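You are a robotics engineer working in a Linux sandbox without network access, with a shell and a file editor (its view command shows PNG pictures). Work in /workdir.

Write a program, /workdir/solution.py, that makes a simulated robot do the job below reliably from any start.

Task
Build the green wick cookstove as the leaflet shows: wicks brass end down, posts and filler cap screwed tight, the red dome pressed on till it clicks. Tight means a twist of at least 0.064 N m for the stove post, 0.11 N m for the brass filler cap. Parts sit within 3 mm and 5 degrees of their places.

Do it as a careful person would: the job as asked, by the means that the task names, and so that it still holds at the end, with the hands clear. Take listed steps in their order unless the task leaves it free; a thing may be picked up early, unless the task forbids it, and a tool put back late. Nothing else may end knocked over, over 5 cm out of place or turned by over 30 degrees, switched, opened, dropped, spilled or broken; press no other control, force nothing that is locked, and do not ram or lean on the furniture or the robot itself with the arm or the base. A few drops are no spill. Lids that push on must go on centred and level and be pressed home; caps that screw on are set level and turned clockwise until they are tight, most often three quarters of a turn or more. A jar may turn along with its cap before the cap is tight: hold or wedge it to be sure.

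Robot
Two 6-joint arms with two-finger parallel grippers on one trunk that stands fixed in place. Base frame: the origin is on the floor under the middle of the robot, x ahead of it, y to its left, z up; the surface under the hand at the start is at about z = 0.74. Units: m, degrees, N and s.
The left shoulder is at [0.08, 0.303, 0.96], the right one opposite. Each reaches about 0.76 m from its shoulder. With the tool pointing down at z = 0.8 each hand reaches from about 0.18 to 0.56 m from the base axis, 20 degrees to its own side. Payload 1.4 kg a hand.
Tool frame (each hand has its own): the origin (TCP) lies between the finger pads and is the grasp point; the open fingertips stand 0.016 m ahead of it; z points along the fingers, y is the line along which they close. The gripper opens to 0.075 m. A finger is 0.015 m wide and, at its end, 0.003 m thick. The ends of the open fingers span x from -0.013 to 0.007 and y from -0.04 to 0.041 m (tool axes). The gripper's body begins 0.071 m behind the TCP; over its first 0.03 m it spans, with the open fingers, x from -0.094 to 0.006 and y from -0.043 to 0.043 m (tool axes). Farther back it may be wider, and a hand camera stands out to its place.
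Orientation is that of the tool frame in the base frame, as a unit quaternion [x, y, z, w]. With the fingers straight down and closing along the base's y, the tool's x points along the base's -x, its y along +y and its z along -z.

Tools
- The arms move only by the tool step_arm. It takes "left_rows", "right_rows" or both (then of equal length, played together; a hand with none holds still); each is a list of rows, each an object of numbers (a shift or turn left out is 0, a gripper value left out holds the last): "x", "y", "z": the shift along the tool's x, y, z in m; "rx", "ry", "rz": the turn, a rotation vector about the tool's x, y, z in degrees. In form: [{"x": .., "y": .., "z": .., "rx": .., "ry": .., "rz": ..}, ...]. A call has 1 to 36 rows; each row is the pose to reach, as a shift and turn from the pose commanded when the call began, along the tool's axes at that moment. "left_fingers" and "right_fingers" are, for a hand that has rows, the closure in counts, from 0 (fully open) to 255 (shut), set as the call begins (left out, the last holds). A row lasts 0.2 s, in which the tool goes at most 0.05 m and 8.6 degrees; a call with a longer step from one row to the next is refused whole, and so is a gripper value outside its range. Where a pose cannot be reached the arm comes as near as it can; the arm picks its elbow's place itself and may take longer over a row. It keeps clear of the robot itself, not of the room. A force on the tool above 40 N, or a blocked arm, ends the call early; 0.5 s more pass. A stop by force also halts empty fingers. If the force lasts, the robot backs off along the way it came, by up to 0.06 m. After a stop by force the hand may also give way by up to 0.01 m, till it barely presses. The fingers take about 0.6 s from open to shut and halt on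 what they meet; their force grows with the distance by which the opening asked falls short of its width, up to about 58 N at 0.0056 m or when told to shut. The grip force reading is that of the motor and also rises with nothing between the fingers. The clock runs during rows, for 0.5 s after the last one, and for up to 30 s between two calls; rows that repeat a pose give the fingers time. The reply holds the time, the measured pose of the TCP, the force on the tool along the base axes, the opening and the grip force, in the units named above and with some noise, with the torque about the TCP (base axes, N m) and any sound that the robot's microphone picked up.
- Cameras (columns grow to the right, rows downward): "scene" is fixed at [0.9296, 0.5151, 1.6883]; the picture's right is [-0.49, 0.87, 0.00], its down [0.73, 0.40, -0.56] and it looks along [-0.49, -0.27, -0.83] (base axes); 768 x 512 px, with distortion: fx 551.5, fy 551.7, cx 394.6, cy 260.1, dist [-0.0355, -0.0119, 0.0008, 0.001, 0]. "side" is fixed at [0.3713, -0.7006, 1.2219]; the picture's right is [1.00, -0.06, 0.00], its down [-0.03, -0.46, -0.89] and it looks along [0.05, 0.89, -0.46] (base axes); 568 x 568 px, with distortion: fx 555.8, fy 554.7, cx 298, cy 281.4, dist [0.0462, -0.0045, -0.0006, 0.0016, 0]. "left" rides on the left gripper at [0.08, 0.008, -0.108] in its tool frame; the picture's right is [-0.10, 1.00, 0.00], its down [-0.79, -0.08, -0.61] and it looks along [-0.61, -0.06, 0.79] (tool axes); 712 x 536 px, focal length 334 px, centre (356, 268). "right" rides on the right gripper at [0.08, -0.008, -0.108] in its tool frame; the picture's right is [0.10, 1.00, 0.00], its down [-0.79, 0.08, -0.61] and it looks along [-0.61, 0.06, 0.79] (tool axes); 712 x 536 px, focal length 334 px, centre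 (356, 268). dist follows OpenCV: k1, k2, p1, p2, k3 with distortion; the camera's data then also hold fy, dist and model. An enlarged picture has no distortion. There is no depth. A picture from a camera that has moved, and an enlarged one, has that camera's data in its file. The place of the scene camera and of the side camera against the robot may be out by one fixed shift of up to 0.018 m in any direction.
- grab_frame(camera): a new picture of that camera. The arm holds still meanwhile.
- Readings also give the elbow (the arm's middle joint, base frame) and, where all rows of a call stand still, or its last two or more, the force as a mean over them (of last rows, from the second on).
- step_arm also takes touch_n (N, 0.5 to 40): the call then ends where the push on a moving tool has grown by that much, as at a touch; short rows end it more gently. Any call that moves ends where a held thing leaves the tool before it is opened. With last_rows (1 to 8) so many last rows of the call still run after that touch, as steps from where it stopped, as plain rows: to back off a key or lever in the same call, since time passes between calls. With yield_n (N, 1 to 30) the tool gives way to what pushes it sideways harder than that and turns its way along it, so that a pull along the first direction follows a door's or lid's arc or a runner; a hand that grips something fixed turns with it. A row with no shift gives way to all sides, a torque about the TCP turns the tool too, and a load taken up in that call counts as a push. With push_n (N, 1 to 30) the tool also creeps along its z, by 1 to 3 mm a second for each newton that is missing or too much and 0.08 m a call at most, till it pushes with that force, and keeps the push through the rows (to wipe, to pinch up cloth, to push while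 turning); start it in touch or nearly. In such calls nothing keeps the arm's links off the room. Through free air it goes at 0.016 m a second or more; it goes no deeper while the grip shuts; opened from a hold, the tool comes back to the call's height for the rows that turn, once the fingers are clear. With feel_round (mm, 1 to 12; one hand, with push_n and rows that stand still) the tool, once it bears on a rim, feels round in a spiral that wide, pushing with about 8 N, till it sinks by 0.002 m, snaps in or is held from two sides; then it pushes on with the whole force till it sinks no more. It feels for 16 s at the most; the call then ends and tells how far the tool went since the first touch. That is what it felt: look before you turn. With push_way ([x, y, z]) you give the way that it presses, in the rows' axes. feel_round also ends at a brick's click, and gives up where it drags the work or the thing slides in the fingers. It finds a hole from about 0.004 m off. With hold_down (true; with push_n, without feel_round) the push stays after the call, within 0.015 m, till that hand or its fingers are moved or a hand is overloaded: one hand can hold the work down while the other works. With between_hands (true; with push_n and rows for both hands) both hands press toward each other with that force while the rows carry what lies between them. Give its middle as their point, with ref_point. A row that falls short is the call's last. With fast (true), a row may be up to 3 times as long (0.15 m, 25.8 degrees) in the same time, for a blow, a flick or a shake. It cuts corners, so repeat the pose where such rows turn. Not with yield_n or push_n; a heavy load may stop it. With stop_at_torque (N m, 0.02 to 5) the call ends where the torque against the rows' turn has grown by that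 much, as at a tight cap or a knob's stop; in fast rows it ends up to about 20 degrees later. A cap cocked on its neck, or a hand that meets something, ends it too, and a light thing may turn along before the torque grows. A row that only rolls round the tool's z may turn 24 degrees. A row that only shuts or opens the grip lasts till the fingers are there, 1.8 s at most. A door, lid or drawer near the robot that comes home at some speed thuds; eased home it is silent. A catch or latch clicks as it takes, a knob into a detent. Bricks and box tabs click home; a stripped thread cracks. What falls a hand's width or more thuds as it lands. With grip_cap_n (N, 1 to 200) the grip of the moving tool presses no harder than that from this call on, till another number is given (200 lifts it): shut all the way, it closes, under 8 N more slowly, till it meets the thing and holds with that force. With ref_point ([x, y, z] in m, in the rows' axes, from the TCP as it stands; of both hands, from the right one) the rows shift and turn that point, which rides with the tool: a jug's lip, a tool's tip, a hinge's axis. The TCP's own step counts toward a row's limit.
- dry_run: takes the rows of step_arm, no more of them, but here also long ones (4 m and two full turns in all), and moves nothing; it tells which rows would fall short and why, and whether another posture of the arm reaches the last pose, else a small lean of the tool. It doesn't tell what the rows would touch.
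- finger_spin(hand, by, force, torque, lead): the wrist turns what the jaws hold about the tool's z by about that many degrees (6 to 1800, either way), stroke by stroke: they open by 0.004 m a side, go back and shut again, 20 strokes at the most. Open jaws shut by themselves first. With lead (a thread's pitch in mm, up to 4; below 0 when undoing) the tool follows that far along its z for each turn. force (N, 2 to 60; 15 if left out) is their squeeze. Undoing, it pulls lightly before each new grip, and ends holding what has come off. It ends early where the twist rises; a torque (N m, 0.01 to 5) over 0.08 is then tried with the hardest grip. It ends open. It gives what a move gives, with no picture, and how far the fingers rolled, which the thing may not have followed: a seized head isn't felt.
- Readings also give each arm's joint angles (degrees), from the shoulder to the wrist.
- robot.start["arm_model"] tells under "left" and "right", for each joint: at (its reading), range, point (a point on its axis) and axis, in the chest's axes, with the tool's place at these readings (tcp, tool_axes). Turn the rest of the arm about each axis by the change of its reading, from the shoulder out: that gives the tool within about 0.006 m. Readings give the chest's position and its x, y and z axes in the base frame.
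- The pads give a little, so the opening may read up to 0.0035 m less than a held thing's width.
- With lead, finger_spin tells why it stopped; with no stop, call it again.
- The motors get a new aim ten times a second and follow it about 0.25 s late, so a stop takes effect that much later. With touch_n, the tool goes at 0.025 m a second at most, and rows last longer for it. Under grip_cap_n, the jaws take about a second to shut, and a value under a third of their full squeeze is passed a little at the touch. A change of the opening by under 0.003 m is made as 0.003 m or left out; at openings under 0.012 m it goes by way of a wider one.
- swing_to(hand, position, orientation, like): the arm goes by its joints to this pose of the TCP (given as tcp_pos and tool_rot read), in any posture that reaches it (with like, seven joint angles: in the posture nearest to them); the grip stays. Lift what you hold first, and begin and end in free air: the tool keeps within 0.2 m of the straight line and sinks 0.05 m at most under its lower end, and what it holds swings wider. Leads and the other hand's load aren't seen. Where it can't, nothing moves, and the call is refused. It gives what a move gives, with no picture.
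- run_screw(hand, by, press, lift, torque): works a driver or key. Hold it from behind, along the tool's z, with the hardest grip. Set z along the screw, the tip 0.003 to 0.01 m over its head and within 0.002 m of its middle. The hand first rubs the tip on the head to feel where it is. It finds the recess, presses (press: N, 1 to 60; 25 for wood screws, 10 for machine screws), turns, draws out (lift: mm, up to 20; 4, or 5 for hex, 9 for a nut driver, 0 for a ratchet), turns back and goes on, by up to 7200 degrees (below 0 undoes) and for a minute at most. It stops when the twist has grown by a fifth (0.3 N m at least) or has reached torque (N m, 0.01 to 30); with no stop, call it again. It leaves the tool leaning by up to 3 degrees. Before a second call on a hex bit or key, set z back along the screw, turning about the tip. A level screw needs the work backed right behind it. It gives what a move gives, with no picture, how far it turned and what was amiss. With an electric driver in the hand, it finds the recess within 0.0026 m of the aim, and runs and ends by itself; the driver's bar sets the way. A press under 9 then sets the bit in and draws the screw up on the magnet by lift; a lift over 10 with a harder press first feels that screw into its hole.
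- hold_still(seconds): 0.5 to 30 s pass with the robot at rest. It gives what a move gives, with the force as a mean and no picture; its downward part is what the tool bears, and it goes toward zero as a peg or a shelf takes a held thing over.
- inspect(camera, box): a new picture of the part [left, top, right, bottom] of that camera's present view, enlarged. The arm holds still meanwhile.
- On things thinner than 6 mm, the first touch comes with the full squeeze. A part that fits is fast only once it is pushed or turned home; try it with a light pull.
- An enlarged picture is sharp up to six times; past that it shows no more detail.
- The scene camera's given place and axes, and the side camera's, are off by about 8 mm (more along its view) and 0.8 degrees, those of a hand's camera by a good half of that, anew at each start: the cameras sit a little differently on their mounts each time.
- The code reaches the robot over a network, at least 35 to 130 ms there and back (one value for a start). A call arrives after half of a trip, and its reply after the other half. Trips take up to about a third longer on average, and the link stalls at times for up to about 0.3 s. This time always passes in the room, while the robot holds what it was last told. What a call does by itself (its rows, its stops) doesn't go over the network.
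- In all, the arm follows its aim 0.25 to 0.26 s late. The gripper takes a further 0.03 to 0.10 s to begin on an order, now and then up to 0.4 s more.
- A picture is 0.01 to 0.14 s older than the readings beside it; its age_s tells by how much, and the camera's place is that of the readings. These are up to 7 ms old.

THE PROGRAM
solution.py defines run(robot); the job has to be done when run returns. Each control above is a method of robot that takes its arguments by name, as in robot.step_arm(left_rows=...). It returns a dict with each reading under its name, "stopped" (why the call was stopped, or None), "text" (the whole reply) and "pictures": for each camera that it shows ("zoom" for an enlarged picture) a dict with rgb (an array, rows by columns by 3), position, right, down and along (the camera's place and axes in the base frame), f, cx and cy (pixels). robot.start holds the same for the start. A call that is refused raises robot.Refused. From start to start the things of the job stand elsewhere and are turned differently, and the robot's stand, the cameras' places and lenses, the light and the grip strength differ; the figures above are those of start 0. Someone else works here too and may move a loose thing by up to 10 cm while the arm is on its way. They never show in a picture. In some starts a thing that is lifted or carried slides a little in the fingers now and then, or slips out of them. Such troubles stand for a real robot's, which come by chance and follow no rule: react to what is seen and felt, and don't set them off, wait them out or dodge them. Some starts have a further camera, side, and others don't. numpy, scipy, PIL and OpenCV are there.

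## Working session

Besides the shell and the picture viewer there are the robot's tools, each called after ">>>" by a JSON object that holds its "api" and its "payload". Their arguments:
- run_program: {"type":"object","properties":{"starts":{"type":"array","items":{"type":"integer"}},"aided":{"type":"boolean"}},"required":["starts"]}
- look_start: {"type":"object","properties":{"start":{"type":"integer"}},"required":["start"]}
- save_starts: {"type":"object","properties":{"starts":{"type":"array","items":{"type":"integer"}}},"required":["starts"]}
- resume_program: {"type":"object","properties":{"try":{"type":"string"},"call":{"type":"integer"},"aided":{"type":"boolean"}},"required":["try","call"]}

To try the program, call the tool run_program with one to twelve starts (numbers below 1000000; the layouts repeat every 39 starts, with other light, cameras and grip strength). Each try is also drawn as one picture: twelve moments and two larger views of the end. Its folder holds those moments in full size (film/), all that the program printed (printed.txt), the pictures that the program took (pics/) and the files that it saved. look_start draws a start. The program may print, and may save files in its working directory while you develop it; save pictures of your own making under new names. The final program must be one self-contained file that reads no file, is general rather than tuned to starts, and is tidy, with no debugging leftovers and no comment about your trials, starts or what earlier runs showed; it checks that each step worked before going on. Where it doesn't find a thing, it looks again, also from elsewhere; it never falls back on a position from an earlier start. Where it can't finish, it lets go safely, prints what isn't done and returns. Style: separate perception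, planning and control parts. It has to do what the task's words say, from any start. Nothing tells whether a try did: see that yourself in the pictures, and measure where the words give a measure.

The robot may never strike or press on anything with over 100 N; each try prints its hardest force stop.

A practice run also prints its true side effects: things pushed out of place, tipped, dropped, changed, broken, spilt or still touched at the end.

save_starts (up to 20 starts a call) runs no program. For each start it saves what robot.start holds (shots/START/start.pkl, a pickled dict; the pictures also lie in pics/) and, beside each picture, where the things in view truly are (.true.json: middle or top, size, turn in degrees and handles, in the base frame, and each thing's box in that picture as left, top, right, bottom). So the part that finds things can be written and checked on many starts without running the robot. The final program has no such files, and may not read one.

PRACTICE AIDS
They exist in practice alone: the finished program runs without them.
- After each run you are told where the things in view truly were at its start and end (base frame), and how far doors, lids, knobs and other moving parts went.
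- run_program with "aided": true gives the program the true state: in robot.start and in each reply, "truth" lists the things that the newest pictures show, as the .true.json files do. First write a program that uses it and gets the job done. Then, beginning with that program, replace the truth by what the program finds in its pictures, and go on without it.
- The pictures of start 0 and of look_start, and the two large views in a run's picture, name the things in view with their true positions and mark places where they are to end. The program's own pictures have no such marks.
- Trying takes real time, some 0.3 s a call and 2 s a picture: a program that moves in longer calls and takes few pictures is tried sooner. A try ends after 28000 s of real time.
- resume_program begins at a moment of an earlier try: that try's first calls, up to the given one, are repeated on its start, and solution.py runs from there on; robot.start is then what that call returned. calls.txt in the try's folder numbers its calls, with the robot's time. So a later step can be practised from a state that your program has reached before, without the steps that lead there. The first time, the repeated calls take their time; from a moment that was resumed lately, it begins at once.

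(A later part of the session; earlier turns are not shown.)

```bash
cd /workdir && cat src/eyes.py src/work.py
```

```text
from arm import *

ROAM = (np.array([0.15, -0.6]), np.array([0.92, 0.88]))
STANDING = spread([6, 6, 0.5], [0.1, 0.1, 3])
HELD = spread([1.0, 1.5, 1.0], [1.5, 2.5, 1.5])


def leeway(thing):
    """How much a thing may have moved without notice: on the table, in the fingers or in its seat."""
    if thing.parent is None:
        return spread([2, 2, 0.02], [0.01, 0.01, 1.2])
    if isinstance(thing.parent, Tool):
        about = carry(inv(thing.local))
        return about @ HELD @ about.T
    return spread(1, [1, 1, 0.6])


def cube(middle, half):
    return middle + half * np.r_[np.eye(3), -np.eye(3)]


def fit_floor(t, model):
    """The error that stays in any fit: a little every way, and more along the line of sight."""
    ray = inv(t)[:3, 3]
    return spread(0.05, 0.04) + block_diag(np.outer(ray, ray) * (0.06 * MM / max(model.radius, model.height / 2)) ** 2, np.zeros((3, 3)))


class Eyes:
    """Takes pictures with the hand cameras, finds things in them and keeps the belief up to date."""

    def __init__(self, robot, belief, arms):
        self.robot, self.belief, self.arms, self.things = robot, belief, arms, []
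        self.lenses = {arm: Picture(robot.start['pictures'][arm.side]) for arm in arms}

    def add(self, model, local, covariance, parent=None):
        thing = self.belief.enrol(Thing(model, local, parent), covariance)
        self.things.append(thing)
        return thing

    def view(self, arm, points=None):
        """A picture from the hand camera, enlarged round those points if they are given."""
        box, lens = None, self.lenses[arm]
        if points is not None:
            pixels = np.clip(lens.pixels(apply(inv(arm.camera.pose), points)), 0, lens.size)
            low, high = pixels.min(axis=0) - 10, pixels.max(axis=0) + 10
            half = lens.size / 2 * max(1 / 5, *((high - low) / lens.size))
            if half[0] < 0.4 * lens.size[0]:
                middle = np.clip((low + high) / 2, half, lens.size - half)
                box = np.r_[middle - half, middle + half]
        picture = arm.picture(box)
        back = inv(arm.camera.pose)
        return View(picture, arm.camera.pose, [(hand_solids(round(a.width / MM)), back @ a.pose) for a in self.arms
                                               if a is arm or apply(back @ a.pose, (0, 0, -0.05))[2] > 0.12], arm.camera)

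    def screens(self, view, model, t, apart=()):
        """The bodies that may hide a thing at pose t, in the camera's axes."""
        back = inv(view.camera)
        spot = lambda m, p: (apply(back @ p, m.middle), np.hypot(m.radius, m.height / 2))
        middle, size = spot(model, t)

        def in_line(other):
            at, reach = spot(other.model, other.pose)
            share = np.clip(at @ middle / (middle @ middle), 0, 1)
            return np.linalg.norm(at - share * middle) < reach + share * size

        return view.screens + [(o.model.solids, back @ o.pose) for o in self.things if o not in apart and in_line(o)]

    def fit(self, view, thing, more=0.0):
        t, covariance = self.belief.relative(thing, view.frame)
        return match(view.picture, thing.model.solids, t, covariance + more + spread(0.3, 0.1), self.screens(view, thing.model, thing.pose, [thing]))

    def observe(self, views, thing, widely=False):
        """Measures the thing in pictures just taken, if need be farther round its place. Returns the best fit."""
        fits = [self.fit(view, thing) for view in views]
        best = max(fits, key=lambda fit: fit.score)
        if widely and best.score < 0.7:
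            wide, view = max(((self.fit(view, thing, 16 * leeway(thing)), view) for view in views), key=lambda pair: pair[0].score)
            if wide.score > max(GOOD_FIT, best.score) + 0.1:
                debug('WIDE', thing.model.name, round(best.score, 2))
                debug('observe', thing, view, wide)
                self.belief.loosen(thing, 16 * leeway(thing))
                self.belief.sight(view.frame, thing, wide, fit_floor(wide.pose, thing.model))
                best, views = wide, [other for other in views if other is not view]
                fits = [self.fit(other, thing) for other in views]
        for view, fit in zip(views, fits):
            debug('observe', thing, view, fit)
            if fit.good:
                self.belief.sight(view.frame, thing, fit, fit_floor(fit.pose, thing.model))
        return best

    def look(self, arms, things, points=None, widely=()):
        """Measures the things with each arm's camera, enlarging those points or else the things. Returns their best fits."""
        points = np.concatenate([outline(thing) for thing in things]) if points is None else points
        views = [self.view(arm, points) for arm in arms]
        return {thing: self.observe(views, thing, thing in widely) for thing in things}

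    def observe_fingers(self, view, arm):
        """Measures where the camera sits on the hand from the outline of the wide open fingers."""
        t, covariance = self.belief.relative(arm.tool, arm.camera)
        fit = match(view.picture, finger_outlines(arm.OPEN), t, covariance + spread(0.5, 0.2))
        debug('fingers', None, view, fit)
        if fit.score > 0.7:
            self.belief.sight(arm.camera, arm.tool, fit, spread(0.4, 0.5))
        return fit.score > 0.7

    def appraise(self, view, model, t, covariance, apart=()):
        """The score and the base frame pose of the best fit near t, with the thing's turn worked out."""
        others = self.screens(view, model, t, apart)
        fit = match(view.picture, model.body + stock_solids(model), inv(view.camera) @ t, covariance, others)
        if model.details and fit.score > 0.3:
            turns = best_turns(view.picture, model.details, fit.pose, range(0, 360 if model is TANK else 120, 3), others + [(model.body, fit.pose)])
            fit = max((match(view.picture, model.solids, fit.pose @ pose(axes=rot_z(turn)), spread(2, [0.5, 0.5, 2]), others) for turn in turns[:2]),
                      key=lambda f: f.score)
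        return fit.score * min(1.0, fit.count / 14), view.camera @ fit.pose

    def search(self, views, model, low=ROAM[0], high=ROAM[1], apart=(), covariance=spread([5, 5, 3], [0.5, 0.5, 3])):
        """Where on the table the pictures show such a thing, or None. Places that other things take are passed over."""
        taken = Room(bulks_at(o.model, o.pose) for o in self.things if o not in apart)
        core = skin(model) * [0.7, 0.7, 1, 1]
        offers = sorted(((likeness, t, view) for view in views for likeness, t in propose(view, MARKS[model], low, high)
                         if likeness > 0.15 and taken.clearance(carry_balls(t, core), table=False) > 0), key=lambda offer: -offer[0])
        rated = [(score * likeness ** 0.5, score, t) for likeness, start, view in offers[:5] for score, t in [self.appraise(view, model, start, covariance, apart)]]
        debug('search', model, offers[:5], rated)
        merit, score, t = max(rated, key=lambda r: r[0], default=(0, 0, None))
        return standing(t) if score > GOOD_FIT and merit > 0.3 else None
from eyes import *


class Cell:
    """The robot at its table: moves the arms clear of all that is known, and looks for things."""
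    LOOSE = (SHIELD, RING, WICK_BLOCK, POST_BLOCK, OUTER, INNER, SPREADER, DOME, CAP)
    LOOKOUTS = [np.array([x, y, TABLE]) for x in (0.38, 0.64) for y in (-0.35, -0.05, 0.25, 0.55)]

    def __init__(self, robot):
        self.robot, self.belief = robot, Belief()
        self.arms = [Arm(robot, side, self.belief) for side in ('left', 'right')]
        self.eyes = Eyes(robot, self.belief, self.arms)
        self.tank, self.surveyed = None, False

    def partner(self, arm):
        return self.arms[arm is self.arms[0]]

    def things(self, model):
        return [thing for thing in self.eyes.things if thing.model is model]

    def room(self, apart=(), arm=None):
        """All that stands on the table but those things, and for an arm the other arm."""
        many = [bulks_at(o.model, o.pose) for o in self.eyes.things if o not in apart and not any(o is a.load for a in self.arms)]
        many.append(TRUNK)
        if not self.surveyed:
            many.append([bulk(0, 0, 1e3 * TABLE + 170, (550, 150), half=(350, 800))])
        if arm is not None:
            other = self.partner(arm)
            balls = arm_balls(other.kin, other.pose, other.width)[::6] / MM
            many.append([bulk(r + 30, z - r - 30, 2e3, (x, y)) for x, y, z, r in balls])
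        return Room(many)

    def mover(self, arm, width=None):
        return arm.mover(width, None if arm.load is None else carry_balls(arm.load.local, skin(arm.load.model)))

    def reach(self, arm, apart):
        return Reach(arm.tool, self.room(apart))

    def visit(self, arm, goals, opening=None, wander=False):
        """Takes the hand to the first of the goals that there is a way to. Tells whether there was one."""
        mover, room = self.mover(arm, max(arm.width, opening or 0)), self.room(arm=arm)
        for poses in filter(None, (mover.route(room, arm.pose, goal, wander) for goal in goals)):
            arm.watching = None
            if arm.go(*poses, opening=opening):
                arm.command = blend(arm.command, arm.read, 0.2)
                return True
            debug('arm', 'STOPPED', arm, poses[-1])
            if arm.stopped:
                raise Trouble(f'the {arm.side} arm met something')
        return False

    def travel(self, arm, goals, opening=None):
        """Takes the hand to one of the goals, if need be after parking the other arm."""
        if not (self.visit(arm, goals, opening) or self.park(self.partner(arm)) and self.visit(arm, goals, opening)
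                or self.visit(arm, goals, opening, wander=True)):
            debug('travel', arm, goals[-1], None, self)
            raise Trouble(f'there is no way for the {arm.side} arm')

    def park(self, arm):
        goals = [pose([0.27, 0.56 * arm.kin.sign, z], tool_axes(45 * arm.kin.sign, 30)) for z in (1.06, 1.1)]
        return np.linalg.norm((arm.pose - goals[0])[:3, 3]) < 0.05 or self.visit(arm, goals) or self.visit(arm, goals[:1], wander=True)

    def face(self, arm, point, distance, **wish):
        """Takes the hand to where its camera shows the point."""
        return self.visit(arm, itertools.islice(self.mover(arm).vantages(self.room(arm=arm), point, distance, **wish), 6))

    def onlookers(self, arm, point):
        """The arm and, if it can be brought to watch the point from the side, its partner."""
        partner = self.partner(arm)
        if partner.watching is None or np.linalg.norm(partner.watching - point) > 0.08:
            partner.watching = point if self.face(partner, point, 0.32, lean=35) else None
        return [arm] if partner.watching is None else [arm, partner]

    def overview(self, arm, stands):
        """Pictures of the table from high up, each with the joint angles it was taken at."""
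        shots = []
        for x, y, z, heading, lean in stands:
            goal = pose([x, y * arm.kin.sign, z], tool_axes(heading * arm.kin.sign, lean))
            if self.visit(arm, [goal]) or self.park(self.partner(arm)) and self.visit(arm, [goal]):
                shots.append((self.eyes.view(arm), arm, arm.tool.q))
        return shots

    def learn_arm(self, arm):
        """Looks at the tank from several sides, which tells the errors of the arm's joints."""
        tank, seen, fingers = self.tank, 0, False
        for distance, lean, veer in ((0.26, 20, 0), (0.22, 15, 60), (0.30, 45, 15), (0.22, 15, -60), (0.34, 5, 0), (0.26, 35, -30), (0.26, 35, 30)):
            if seen < 4 and self.face(arm, apply(tank.pose, TANK.middle), distance, lean=lean, veer=veer):
                view = self.eyes.view(arm)
                fingers = fingers or self.eyes.observe_fingers(view, arm)
                if seen == 0 and arm is self.arms[0]:
                    score, t = self.eyes.appraise(view, TANK, tank.pose, spread(20, 2.5), [tank])
                    tank.correct(np.radians([0, 0, 0, 0, 0, wrap(bearing(t[:3, 0]) - bearing(tank.pose[:3, 0]))]))
                seen += self.eyes.observe([view], tank).good
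        if seen < 3:
            raise Trouble('the tank does not show clearly')

    def enrol(self, model, place):
        """Takes note of a thing on the table and of the parts that stand in it."""
        thing = self.eyes.add(model, place, STANDING)
        part, holes = STOCK.get(model, (None, ()))
        for at in holes:
            seat = Seat(thing, pose(np.r_[at, HOLE_FLOOR] * MM), depth=28, rise=52, play=0.4)
            self.eyes.add(part, seat.local, spread([0.4, 0.4, 0.2], [0.6, 0.6, 0.1]), thing).seat = seat

    def survey(self):
        """Finds the tank, learns both arms on it and then finds all the parts."""
        left, right = self.arms
        shots = self.overview(right, [(0.32, 0.14, 1.02, -10, 7), (0.38, 0.22, 1.08, -10, 26)])
        self.park(right)
        shots += self.overview(left, [(0.32, 0.48, 1.02, 10, 7), (0.40, 0.42, 1.08, 5, 26), (0.34, 0.16, 1.02, -10, 9)])
        place = self.eyes.search([view for view, _, _ in shots], TANK, covariance=spread(15, 2.5))
        if place is None:
            place = self.hunt(TANK, self.LOOKOUTS, covariance=spread(15, 2.5))
        self.tank = self.eyes.add(TANK, place, spread([25, 25, 0.5], [0.1, 0.1, 5]))
        self.learn_arm(left)
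        self.park(left)
        self.learn_arm(right)
        for view, arm, q in shots:
            view.camera = arm.tool.at(q) @ arm.camera.local
        for model in self.LOOSE:
            place = self.eyes.search([view for view, _, _ in shots], model)
            if place is not None:
                self.enrol(model, place)
        for model in self.LOOSE:
            if not self.things(model):
                self.enrol(model, self.hunt(model, self.LOOKOUTS))
        self.surveyed = True

    def hunt(self, model, spots, **options):
        """Looks at one spot of the table after another till it finds such a thing. Returns its pose."""
        for spot in spots:
            for arm in sorted(self.arms, key=lambda arm: (arm.load is not None, np.linalg.norm(spot - arm.kin.base))):
                if self.face(arm, spot, 0.38, lean=20) or self.park(self.partner(arm)) and self.face(arm, spot, 0.38, lean=20):
                    place = self.eyes.search([self.eyes.view(arm)], model, spot[:2] - 0.22, spot[:2] + 0.22, **options)
                    if place is not None:
                        return place
        raise Trouble(f'the {model.name} is not to be seen')

    def find_again(self, thing):
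        """Looks for a thing that is not where it was: round that place first, then all over the table."""
        last = np.r_[thing.pose[:2, 3], TABLE]
        place = self.hunt(thing.model, [last] + sorted(self.LOOKOUTS, key=lambda spot: np.linalg.norm(spot - last)),
                          apart=[o for o in self.eyes.things if o.rides_on(thing)])
        if thing.model in STOCK and place[:3, 0] @ thing.pose[:3, 0] < 0:
            place = turned(place, 180)
        debug('FOUND AGAIN', thing.model.name, place[:2, 3] * 1e3, last[:2] * 1e3)
        self.belief.reset(thing, place, None, STANDING)
        thing.seat = None
```

```bash
cd /workdir && cat src/head.py src/arm.py src/belief.py src/planning.py
```

```text
"""Builds the wick cookstove as its leaflet shows, with two arms and their hand cameras.

The file has four parts:
  geometry    poses, the arm's kinematics and the shapes of all things
  perception  fits those shapes to the edges in the pictures and keeps a Kalman filter over things, arms and cameras
  planning    chooses grips, routes and places, and where to tow the tank so that the arms reach all of it
  control     moves the arms, fits one part after another and checks each of them

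Lengths are in metres and angles in degrees, unless a comment says mm.
"""
from staging import *


class Trouble(Exception):
    """A step cannot be done as things stand."""


class Arm:
    """Moves one arm. Poses are where the tool truly is, as far as that is known, unless they are called commands."""
    OPEN = 0.075
    STIFFNESS = np.array([300.0, 240.0, 200.0, 35.0, 14.0, 9.0])

    def __init__(self, robot, side, belief):
        self.robot, self.side, self.belief, self.kin = robot, side, belief, Kinematics(side)
        self.mount = self.kin.camera_mount()
        start = Picture(robot.start['pictures'][side]).given @ inv(self.mount)
        hanging = pose(start[:3, 3], tool_axes(0, 0))
        self.command = hanging if np.linalg.norm(offset(start, hanging)) < np.radians(1.5) else start
        self.tool = Tool(self.kin, self.kin.inverse(start)[0])
        belief.enrol(self.tool, self.tool.covariance())
        self.camera = belief.enrol(Frame(self.mount, self.tool), spread(4.5, 0.4))
        self.load = self.grip = self.watching = None
        self.rested = True
        self.take(robot.start)

    def take(self, reply):
        value = lambda name: reply[f'{self.side}_{name}']
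        self.reads(pose(value('tcp_pos'), self.kin.forward(self.kin.from_readings(value('joint angles')))[:3, :3]))
        self.width, self.force, self.torque = value('grip_width'), np.array(value('wrist_force')), np.array(value('ft_torque'))
        self.stopped, self.text = reply.get('stopped'), reply.get('text', '')

    def reads(self, t):
        self.read = t
        self.belief.moved(self.tool, self.kin.inverse(t)[0])

    @property
    def pose(self):
        return self.tool.pose

    def mover(self, width=None, load=None):
        return Mover(self.tool, self.width if width is None else width, load)

    def as_read(self, t):
        """The pose that the readings give when the tool truly is at t."""
        return self.kin.forward(self.tool.reading(t))

    def play(self, commands, opening=None, **options):
        """One call that takes the tool through these commands. Tells whether it ran to its end."""
        steps = [offset(self.command, t) * [1, 1, 1, *np.degrees([1, 1, 1])] for t in commands]
        options[f'{self.side}_rows'] = [dict(zip(('x', 'y', 'z', 'rx', 'ry', 'rz'), map(float, step))) for step in steps]
        if opening is not None:
            options[f'{self.side}_fingers'] = int(round(255 * (1 - min(opening, self.OPEN) / self.OPEN)))
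        try:
            self.take(self.robot.step_arm(**options))
        except self.robot.Refused as refusal:
            raise Trouble(f'the {self.side} arm refused a move ({refusal})')
        whole = not self.stopped and 'out of reach' not in self.text
        self.rested = len(commands) > 3 and all(np.allclose(t, commands[-1]) for t in commands[-4:])
        self.command = commands[-1] if whole else self.read
        if self.load is not None and not self.holds():
            raise Trouble(f'the {self.load.model.name} slipped out of the fingers')
        return whole

    def holds(self):
        """Whether the fingers stand as far apart as they should in their grip. On a thin wall they may read as shut."""
        return self.grip.thickness - 0.0042 < self.width < self.grip.thickness + 0.0035 and 'left the tool' not in self.text

    def follow(self, commands, pace=0.046, swing=8.2, rest=0, opening=None, **options):
        """Goes along the commands in rows of at most that many metres and degrees, and slowly where the joints' errors change."""
        stops = [self.command] + list(commands)
        steps = [offset(a, b) for a, b in zip(stops, stops[1:])]
        drifts = np.abs(np.diff([self.tool.drift(self.kin.inverse(t)[0]) for t in stops], axis=0)).max(axis=1)
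        marks = np.cumsum([0] + [max(np.linalg.norm(step[:3]) / pace, np.degrees(np.linalg.norm(step[3:])) / swing, drift, 1e-6)
                                 for step, drift in zip(steps, drifts)])
        count = int(np.ceil(marks[-1]))
        places = np.interp(marks[-1] * np.arange(1, count + 1) / count, marks, np.arange(len(stops)))
        rows = [blend(stops[k], stops[k + 1], place - k) for place in places for k in [min(int(place), len(steps) - 1)]] + stops[-1:] * rest
        return all(self.play(rows[k:k + 36], opening, **options) for k in range(0, len(rows), 36))

    def go(self, *targets, **options):
        return self.follow([self.as_read(t) for t in targets], **options)

    def shift(self, a, b):
        """The command that moves the joints as they differ between poses a and b."""
        return self.kin.forward(self.kin.inverse(self.command)[0] + self.tool.reading(b) - self.tool.reading(a))

    def creep(self, aim, target, pace=0.004, **options):
        """Goes on from the last aim to the target and makes up most of what it fell short by."""
        start = blend(aim, self.pose, 0.65)
        return self.follow([self.shift(start, blend(start, target, share)) for share in (0.25, 0.5, 0.75, 1)], pace, **options)

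    def descend(self, drop, *plumbs, pace=0.006):
        """Goes down by drop and meanwhile most of the way to each of the plumbs, which are poses at the present height."""
        now = self.pose
        stops = [blend(now, plumb, 0.65) for plumb in plumbs]
        return self.follow([self.shift(now, raised(t, -drop * (k + 1) / len(stops))) for k, t in enumerate(stops)], pace)

    def lift(self, height, pace=0.01):
        """Goes straight up by that much, or as far as the arm reaches."""
        return self.creep(self.pose, self.mover().column(self.pose, self.pose[2, 3] + height + 0.003), pace)

    def settle(self, target, point=(0, 0, 0), within=0.5 * MM, tries=8):
        """Works the tool against the joints' friction till that point of it is where the target has it."""
        for _ in range(tries):
            miss = apply(target, point) - apply(self.pose, point)
            if np.hypot(*miss[:2]) < within and abs(miss[2]) < 2 * within:
                return True
            self.play([blend(self.command, self.shift(self.pose, target), 0.8)])
        return False

    def loaded(self, t, point, force):
        """The command under which the tool, held at t, puts that force on a point in the base frame."""
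        points, axes, _ = self.kin.frames(self.kin.inverse(t)[0])
        return self.kin.forward(self.tool.reading(t) + np.degrees(np.cross(axes, point - points) @ force / self.STIFFNESS))

    def shut(self, grip, harder=1.0):
        """Takes that grip. Tells whether the fingers met what they should."""
        self.grip = grip
        self.play([self.command] * 4, 0.0, grip_cap_n=grip.force * harder)
        return self.holds()

    def open(self, opening):
        self.load = self.grip = None
        self.play([self.command], opening, grip_cap_n=200)

    def picture(self, box=None):
        """The hand camera's picture, or that part of it enlarged. A stretched arm is first given time to come to rest."""
        if not self.rested and self.tool.q[2] < 50:
            self.play([self.command] * 4)
        if box is None:
            picture = Picture(self.robot.grab_frame(camera=self.side)['pictures'][self.side])
        else:
            picture = Picture(self.robot.inspect(camera=self.side, box=[int(v) for v in box])['pictures']['zoom'])
        self.reads(picture.given @ inv(self.mount))
        return picture
from vision import *
from scipy.linalg import block_diag


class Frame:
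    """A pose that rides on a parent frame, or stands in the base frame."""

    def __init__(self, local, parent=None):
        self.local, self.parent, self.slot = local, parent, None

    @property
    def pose(self):
        return self.local if self.parent is None else self.parent.pose @ self.local

    def twists(self, size):
        """How the frame moves in the base frame with each of the unknowns."""
        twists = np.zeros((6, size)) if self.parent is None else self.parent.twists(size)
        twists[:, self.slot] += carry(self.pose)
        return twists

    def correct(self, step):
        self.local = nudge(self.local, step)


class Thing(Frame):
    def __init__(self, model, local, parent=None):
        super().__init__(local, parent)
        self.model, self.seat = model, None

    def rides_on(self, other):
        return self is other or isinstance(self.parent, Thing) and self.parent.rides_on(other)


class Tool:
    """An arm's tool frame. The joints read wrong by a lasting error and by one that changes as they turn (degrees), and by
    as much as shifts the tool a fixed way (m). That shift about makes up for the lasting error in the arm's rest posture."""
    LASTING = np.array([0.6, 0.6, 0.6, 2.5, 2.5, 2.5])
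    PASSING = np.array([0.1, 0.17, 0.2, 0.3, 0.22, 0.22])
    MEMORY = np.array([0.5, 25.0, 30.0, 30.0, 10.0, 10.0])
    REST = np.array([0.0, 10.0, 100.0, 70.0, 0.0, 0.0])

    def __init__(self, kin, q):
        self.kin, self.q, self.slot = kin, q, None
        self.lasting, self.passing, self.shift = np.zeros(6), np.zeros(6), np.zeros(3)
        self.pose = self.at(q)

    def covariance(self):
        """What is known of the errors beforehand."""
        causes = np.diag(np.r_[self.LASTING, self.PASSING, [2.5 * MM] * 3])
        causes[12:, :6] = -self.kin.rates(self.REST)[:, :3].T * np.radians(self.LASTING)
        return causes @ causes.T

    def drift(self, q):
        return self.kin.shifting(q) @ self.shift

    def joints(self, q):
        """The true joint angles at these readings."""
        return q + self.lasting + self.passing + self.drift(q)

    def at(self, q):
        return self.kin.forward(self.joints(q))

    def reading(self, t):
        """The joints' readings when the tool truly is at t, or as near to it as they can come."""
        goal, tried = pose(-self.shift) @ t, []
        for _ in range(4):
            q, slack = self.kin.inverse(goal)
            q -= self.lasting + self.passing
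            miss = offset(self.at(q), t)
            tried.append((np.linalg.norm(miss[:3]) if slack > 0.002 else np.inf, q))
            goal = nudge(goal, miss)
        return min(tried, key=lambda option: option[0])[1]

    def twists(self, size):
        points, axes, _ = self.kin.frames(self.joints(self.q))
        joints = np.radians(np.c_[np.cross(points, axes), axes].T)
        twists = np.zeros((6, size))
        twists[:, self.slot] = np.c_[joints, joints, joints @ self.kin.shifting(self.q)]
        return twists

    def correct(self, step):
        self.lasting, self.passing, self.shift = self.lasting + step[:6], self.passing + step[6:12], self.shift + step[12:]
        self.pose = self.at(self.q)


class Belief:
    """A Kalman filter over the arms' errors, the cameras' mounts and the poses of all things, standing or held."""

    def __init__(self):
        self.frames, self.covariance = [], np.zeros((0, 0))

    def enrol(self, frame, covariance):
        size = len(self.covariance)
        frame.slot = slice(size, size + len(covariance))
        self.frames.append(frame)
        self.covariance = block_diag(self.covariance, covariance)
        return frame

    def rates(self, frame, against):
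        """How the frame's pose against another frame (None: the base) changes with the unknowns, in its own axes."""
        size = len(self.covariance)
        return carry(inv(frame.pose)) @ (frame.twists(size) - (0 if against is None else against.twists(size)))

    def relative(self, frame, against):
        """The frame's pose in the axes of another, and its covariance."""
        rates = self.rates(frame, against)
        return inv(against.pose) @ frame.pose, rates @ self.covariance @ rates.T

    def sight(self, camera, frame, fit, floor):
        """Takes in a picture's fit, trusting it no further than the covariance floor."""
        temper = np.linalg.inv(np.eye(6) + fit.information @ floor)
        information, pull = temper @ fit.information, temper @ fit.pull
        total = np.zeros(len(self.covariance))
        for _ in range(3):
            rates = self.rates(frame, camera)
            miss = offset(fit.pose, inv(camera.pose) @ frame.pose) - rates @ total
            gain = self.covariance @ rates.T @ np.linalg.inv(np.eye(6) + information @ rates @ self.covariance @ rates.T)
            step = gain @ (pull - information @ miss) - total
            total += step
            for f in self.frames:
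                f.correct(step[f.slot])
        self.covariance -= gain @ information @ rates @ self.covariance
        self.covariance = (self.covariance + self.covariance.T) / 2

    def moved(self, tool, q):
        """The arm's joints have turned to these readings."""
        kept = np.exp(-np.abs(q - tool.q) / tool.MEMORY)
        slot = slice(tool.slot.start + 6, tool.slot.start + 12)
        self.covariance[slot] *= kept[:, None]
        self.covariance[:, slot] *= kept
        self.covariance[slot, slot] += np.diag(tool.PASSING ** 2 * (1 - kept ** 2))
        tool.q, tool.passing = q, tool.passing * kept
        tool.pose = tool.at(q)

    def loosen(self, frame, covariance):
        """The frame may have moved by that much."""
        self.covariance[frame.slot, frame.slot] += covariance

    def attach(self, frame, parent):
        """The frame stays where it is and rides on that parent from now on."""
        rates = self.rates(frame, parent)
        self.covariance[frame.slot] = rates @ self.covariance
        self.covariance[:, frame.slot] = self.covariance @ rates.T
        frame.local, frame.parent = frame.pose if parent is None else inv(parent.pose) @ frame.pose, parent

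    def reset(self, frame, local, parent, covariance):
        """Forgets all that was known of the frame."""
        self.covariance[frame.slot] = 0
        self.covariance[:, frame.slot] = 0
        self.loosen(frame, covariance)
        frame.local, frame.parent = local, parent
from room import *
from copy import copy


def turned(t, degrees):
    """The pose turned about its own upright axis."""
    return t @ pose(axes=rot_z(degrees))


def standing(t):
    """The pose set upright on the table."""
    return pose([t[0, 3], t[1, 3], TABLE], rot_z(bearing(t[:3, 0])))


class Grip:
    """How a part is taken (mm, N). Each spot is a point of the part that comes to lie at the pad's point, and the fingers'
    heading there. The part looks the same after any of the turns."""

    def __init__(self, spots, thickness, opening, force, pad=(0, 0, 0), turns=range(0, 360, 10)):
        self.spots, self.force, self.turns = spots, force, turns
        self.thickness, self.opening, self.pad = thickness * MM, opening * MM, np.array(pad) * MM

    def holds(self, lean):
        """The tool's poses in the part's axes."""
        return [pose(np.array(point) * MM - axes @ self.pad, axes) for *point, heading in self.spots for axes in [tool_axes(heading, lean)]]


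TIP, PAD, EDGE, CORNER = (1.5, 0, 10), (0, 0, 6), (5, 0, 6), (5, 0, 14)
GRIPS = {DOME: Grip([(0, 0, 11.5, 0)], 21, 34, 58, TIP),
         CAP: Grip([(0, 0, 11.5, 0)], 28.2, 37, 30, TIP),
         WICK: Grip([(0, 0, 62, 0)], 7.8, 20, 15, PAD),
         INNER: Grip([(0, 0, 57, 0)], 57.4, 70, 20, PAD),
         SPREADER: Grip([(0, 0, 21.5, 0)], 13.8, 28, 25, TIP),
         OUTER: Grip([(0, side * 46, 75, 0) for side in (1, -1)], 2.5, 14, 58, EDGE),
         POST: Grip([(0, 0, height, 0) for height in (100, 125)], 14, 26, 50),
         SHIELD: Grip([(0, side * 59.2, 90, 0) for side in (1, -1)], 2.5, 14, 58, EDGE),
         RING: Grip([(*polar(54, FINS[0]), 15, FINS[0] + way) for way in (0, 180)], 4.6, 22, 58, TIP, (0, 120, 240))}
# The spots by which heavy or far things are towed over the table.
HITCHES = {TANK: [Grip([(*at, 60.8, heading) for heading in range(0, 360, 15)], thickness, thickness + 14, 58, CORNER)
                  for at, thickness in [(NECK, 20.4), (PEG, 11.7)] + [(stud, 4.9) for stud in STUDS]],
           RING: [Grip([(*polar(94, fin), 15, fin + way)], 4.6, 26, 58, CORNER) for fin in FINS for way in (0, 156, 168, 180, 192, 204)]}


class Seat:
    """A place for a part's foot, on a thing or on the table. Counted from there (mm), the part comes to rest at the height rest,
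    meets the seat's mouth at the height depth and is free to go sideways at the height rise. It has that much play."""

    def __init__(self, parent, local, rest=0.0, depth=0.0, rise=30.0, play=2.0):
        self.parent, self.local = parent, local
        self.rest, self.depth, self.rise, self.play = np.array([rest, depth, rise, play]) * MM

    @property
    def pose(self):
        return self.local if self.parent is None else self.parent.pose @ self.local

    def shifted(self, by):
        """The same seat that far aside (mm)."""
        other = copy(self)
        other.local = self.local @ pose(np.r_[by, 0] * MM)
        return other

    def turn(self, t):
        """How far a part at pose t is turned against the seat."""
        return bearing((inv(self.pose) @ t)[:3, 0])

    def miss(self, t):
        """How far a part at pose t is off the axis and above the seat (m), and how much it tilts (degrees)."""
        d = inv(self.pose) @ t
        return np.hypot(*d[:2, 3]), d[2, 3], np.degrees(np.arccos(min(1.0, d[2, 2])))


# For each part in the leaflet's order: its places on the tank, their height, and rest, depth, rise and play of its seats.
ASSEMBLY = {DOME: ([PEG], 55.3, (3.0, 9, 26, 0.3)),
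            CAP: ([NECK], 55.5, (4.0, 11.7, 30, 0.3)),
            WICK: (TUBES, 55, (0, 46, 66, 0.3)),
            INNER: ([(0, 0)], 95, (0, 30, 48, 1.5)),
            SPREADER: ([(0, 0)], 152, (0, 8, 26, 1.5)),
            OUTER: ([(0, 0)], 95, (0, 30, 98, 1.5)),
            POST: (STUDS, 55.3, (2.6, 11.7, 31, 0.3)),
            SHIELD: ([(0, 0)], 95, (0, 6, 128, 1.0)),
            RING: ([(0, 0)], 197.3, (0, 14, 32, 1.0))}
# For the parts that are screwed on: the twist that counts as tight (N m) and about how far they turn till then (degrees).
THREADS = {CAP: (0.11, 750), POST: (0.064, 1100)}


def seats_on(tank, model):
    places, height, measures = ASSEMBLY[model]
    return [Seat(tank, pose(np.r_[at, height] * MM), *measures) for at in places]


class Reach:
    """Judges where one arm can hold things, among what stands in the room. Costs are infinite for what cannot be done."""
    BEST_LEAN = 17

    def __init__(self, tool, room):
        self.tool, self.kin, self.room = tool, tool.kin, room

    def strain(self, t, rise):
        """The cost of the arm's posture at t and that much above it."""
        mover = Mover(self.tool, 0)
        slack = min(mover.stretch(t), mover.stretch(raised(t, rise)))
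        if slack < 0.003:
            return np.inf
        q = self.kin.inverse(t)[0]
        return (0.012 / slack) ** 2 / 4 + (q[5] / 55) ** 2 + (q[4] / 40) ** 2

    def crowding(self, t, rise, opening):
        """The cost of what stands near the hand at t and on its way up from there, and of what blocks its camera's view."""
        mover = Mover(self.tool, opening)
        if mover.clearance(self.room, t) < 0.5 * MM:
            return np.inf
        least = min(mover.clearance(self.room, raised(t, h)) for h in np.arange(0.005, rise + 0.02, 0.02))
        sightline = np.c_[np.linspace(apply(t, CAMERA) + 0.015 * UP, t[:3, 3], 12)[:-3], np.zeros(9)]
        return np.inf if least < 1.5 * MM else (4 * MM / least) ** 2 + 1.5 * (self.room.clearance(sightline) < 0.004)

    def best(self, poses, rise, opening):
        """The least cost among the poses, and that pose."""
        best = np.inf, None
        for strain, t in sorted(((self.strain(t, rise), t) for t in poses), key=lambda option: option[0]):
            if strain >= best[0]:
                break
            best = min(best, (strain + self.crowding(t, rise, opening), t), key=lambda option: option[0])
        return best

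    def at(self, part, hold, grip, rise):
        """The least cost of having that hold on a part at that pose, and the tool's pose."""
        return self.best([turned(part, turn) @ hold for turn in grip.turns], rise, grip.opening)

    def carry(self, grip, stations):
        """The cheapest hold that serves at all stations (a part's pose and the rise from it): the cost and the tool's poses."""
        best = np.inf, None
        for lean in sorted(range(0, 80, 4), key=lambda lean: abs(lean - self.BEST_LEAN)):
            for hold in grip.holds(lean):
                cost, poses = ((lean - self.BEST_LEAN) / 18) ** 2, []
                for part, rise in stations:
                    more, t = self.at(part, hold, grip, rise) if cost < best[0] else (np.inf, None)
                    cost, poses = cost + more, poses + [t]
                best = min(best, (cost, poses), key=lambda option: option[0])
        return best

    def grasps(self, part, grip):
        """The holds that can be had on a thing as it stands, each with its cost."""
        options = [(((lean - self.BEST_LEAN) / 18) ** 2 + self.strain(part @ hold, 0.03), hold) for lean in range(11, 72, 4) for hold in grip.holds(lean)]
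        return [(cost, hold) for strain, hold in options if strain < np.inf
                for cost in [strain + self.crowding(part @ hold, 0.03, grip.opening) / 4] if cost < np.inf]

    def stroke(self, part, hold, opening, most=120):
        """The widest turn about a standing part's axis that the hold allows: the turns at its start and at its clockwise end."""
        turns = np.arange(-120, 121, 5) + wrap(bearing(part[:3, 3] - self.kin.base) + 90 - bearing((part @ hold)[:3, 1]))
        free = [self.strain(t, 0.005) < 5 and self.crowding(t, 0, opening) < 2 for turn in turns for t in [turned(part, turn) @ hold]]
        runs = [list(run) for ok, run in itertools.groupby(range(len(turns)), free.__getitem__) if ok]
        run = turns[max(runs, key=len)] if runs else turns[:1]
        spare = max(0, run[-1] - run[0] - most) / 2
        return run[-1] - spare, run[0] + spare

    def twist(self, part, grip):
        """The best hold for screwing a standing part: its cost, the hold, and the turns at the start and the end of a stroke."""
        options = [(1.8 * lean + end - start, hold, start, end) for lean in range(14, 56, 5) for hold in grip.holds(lean)
                   for start, end in [self.stroke(part, hold, grip.opening)]]
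        return min(options, key=lambda option: option[0] + 1e3 * (option[2] - option[3] < 20))
```

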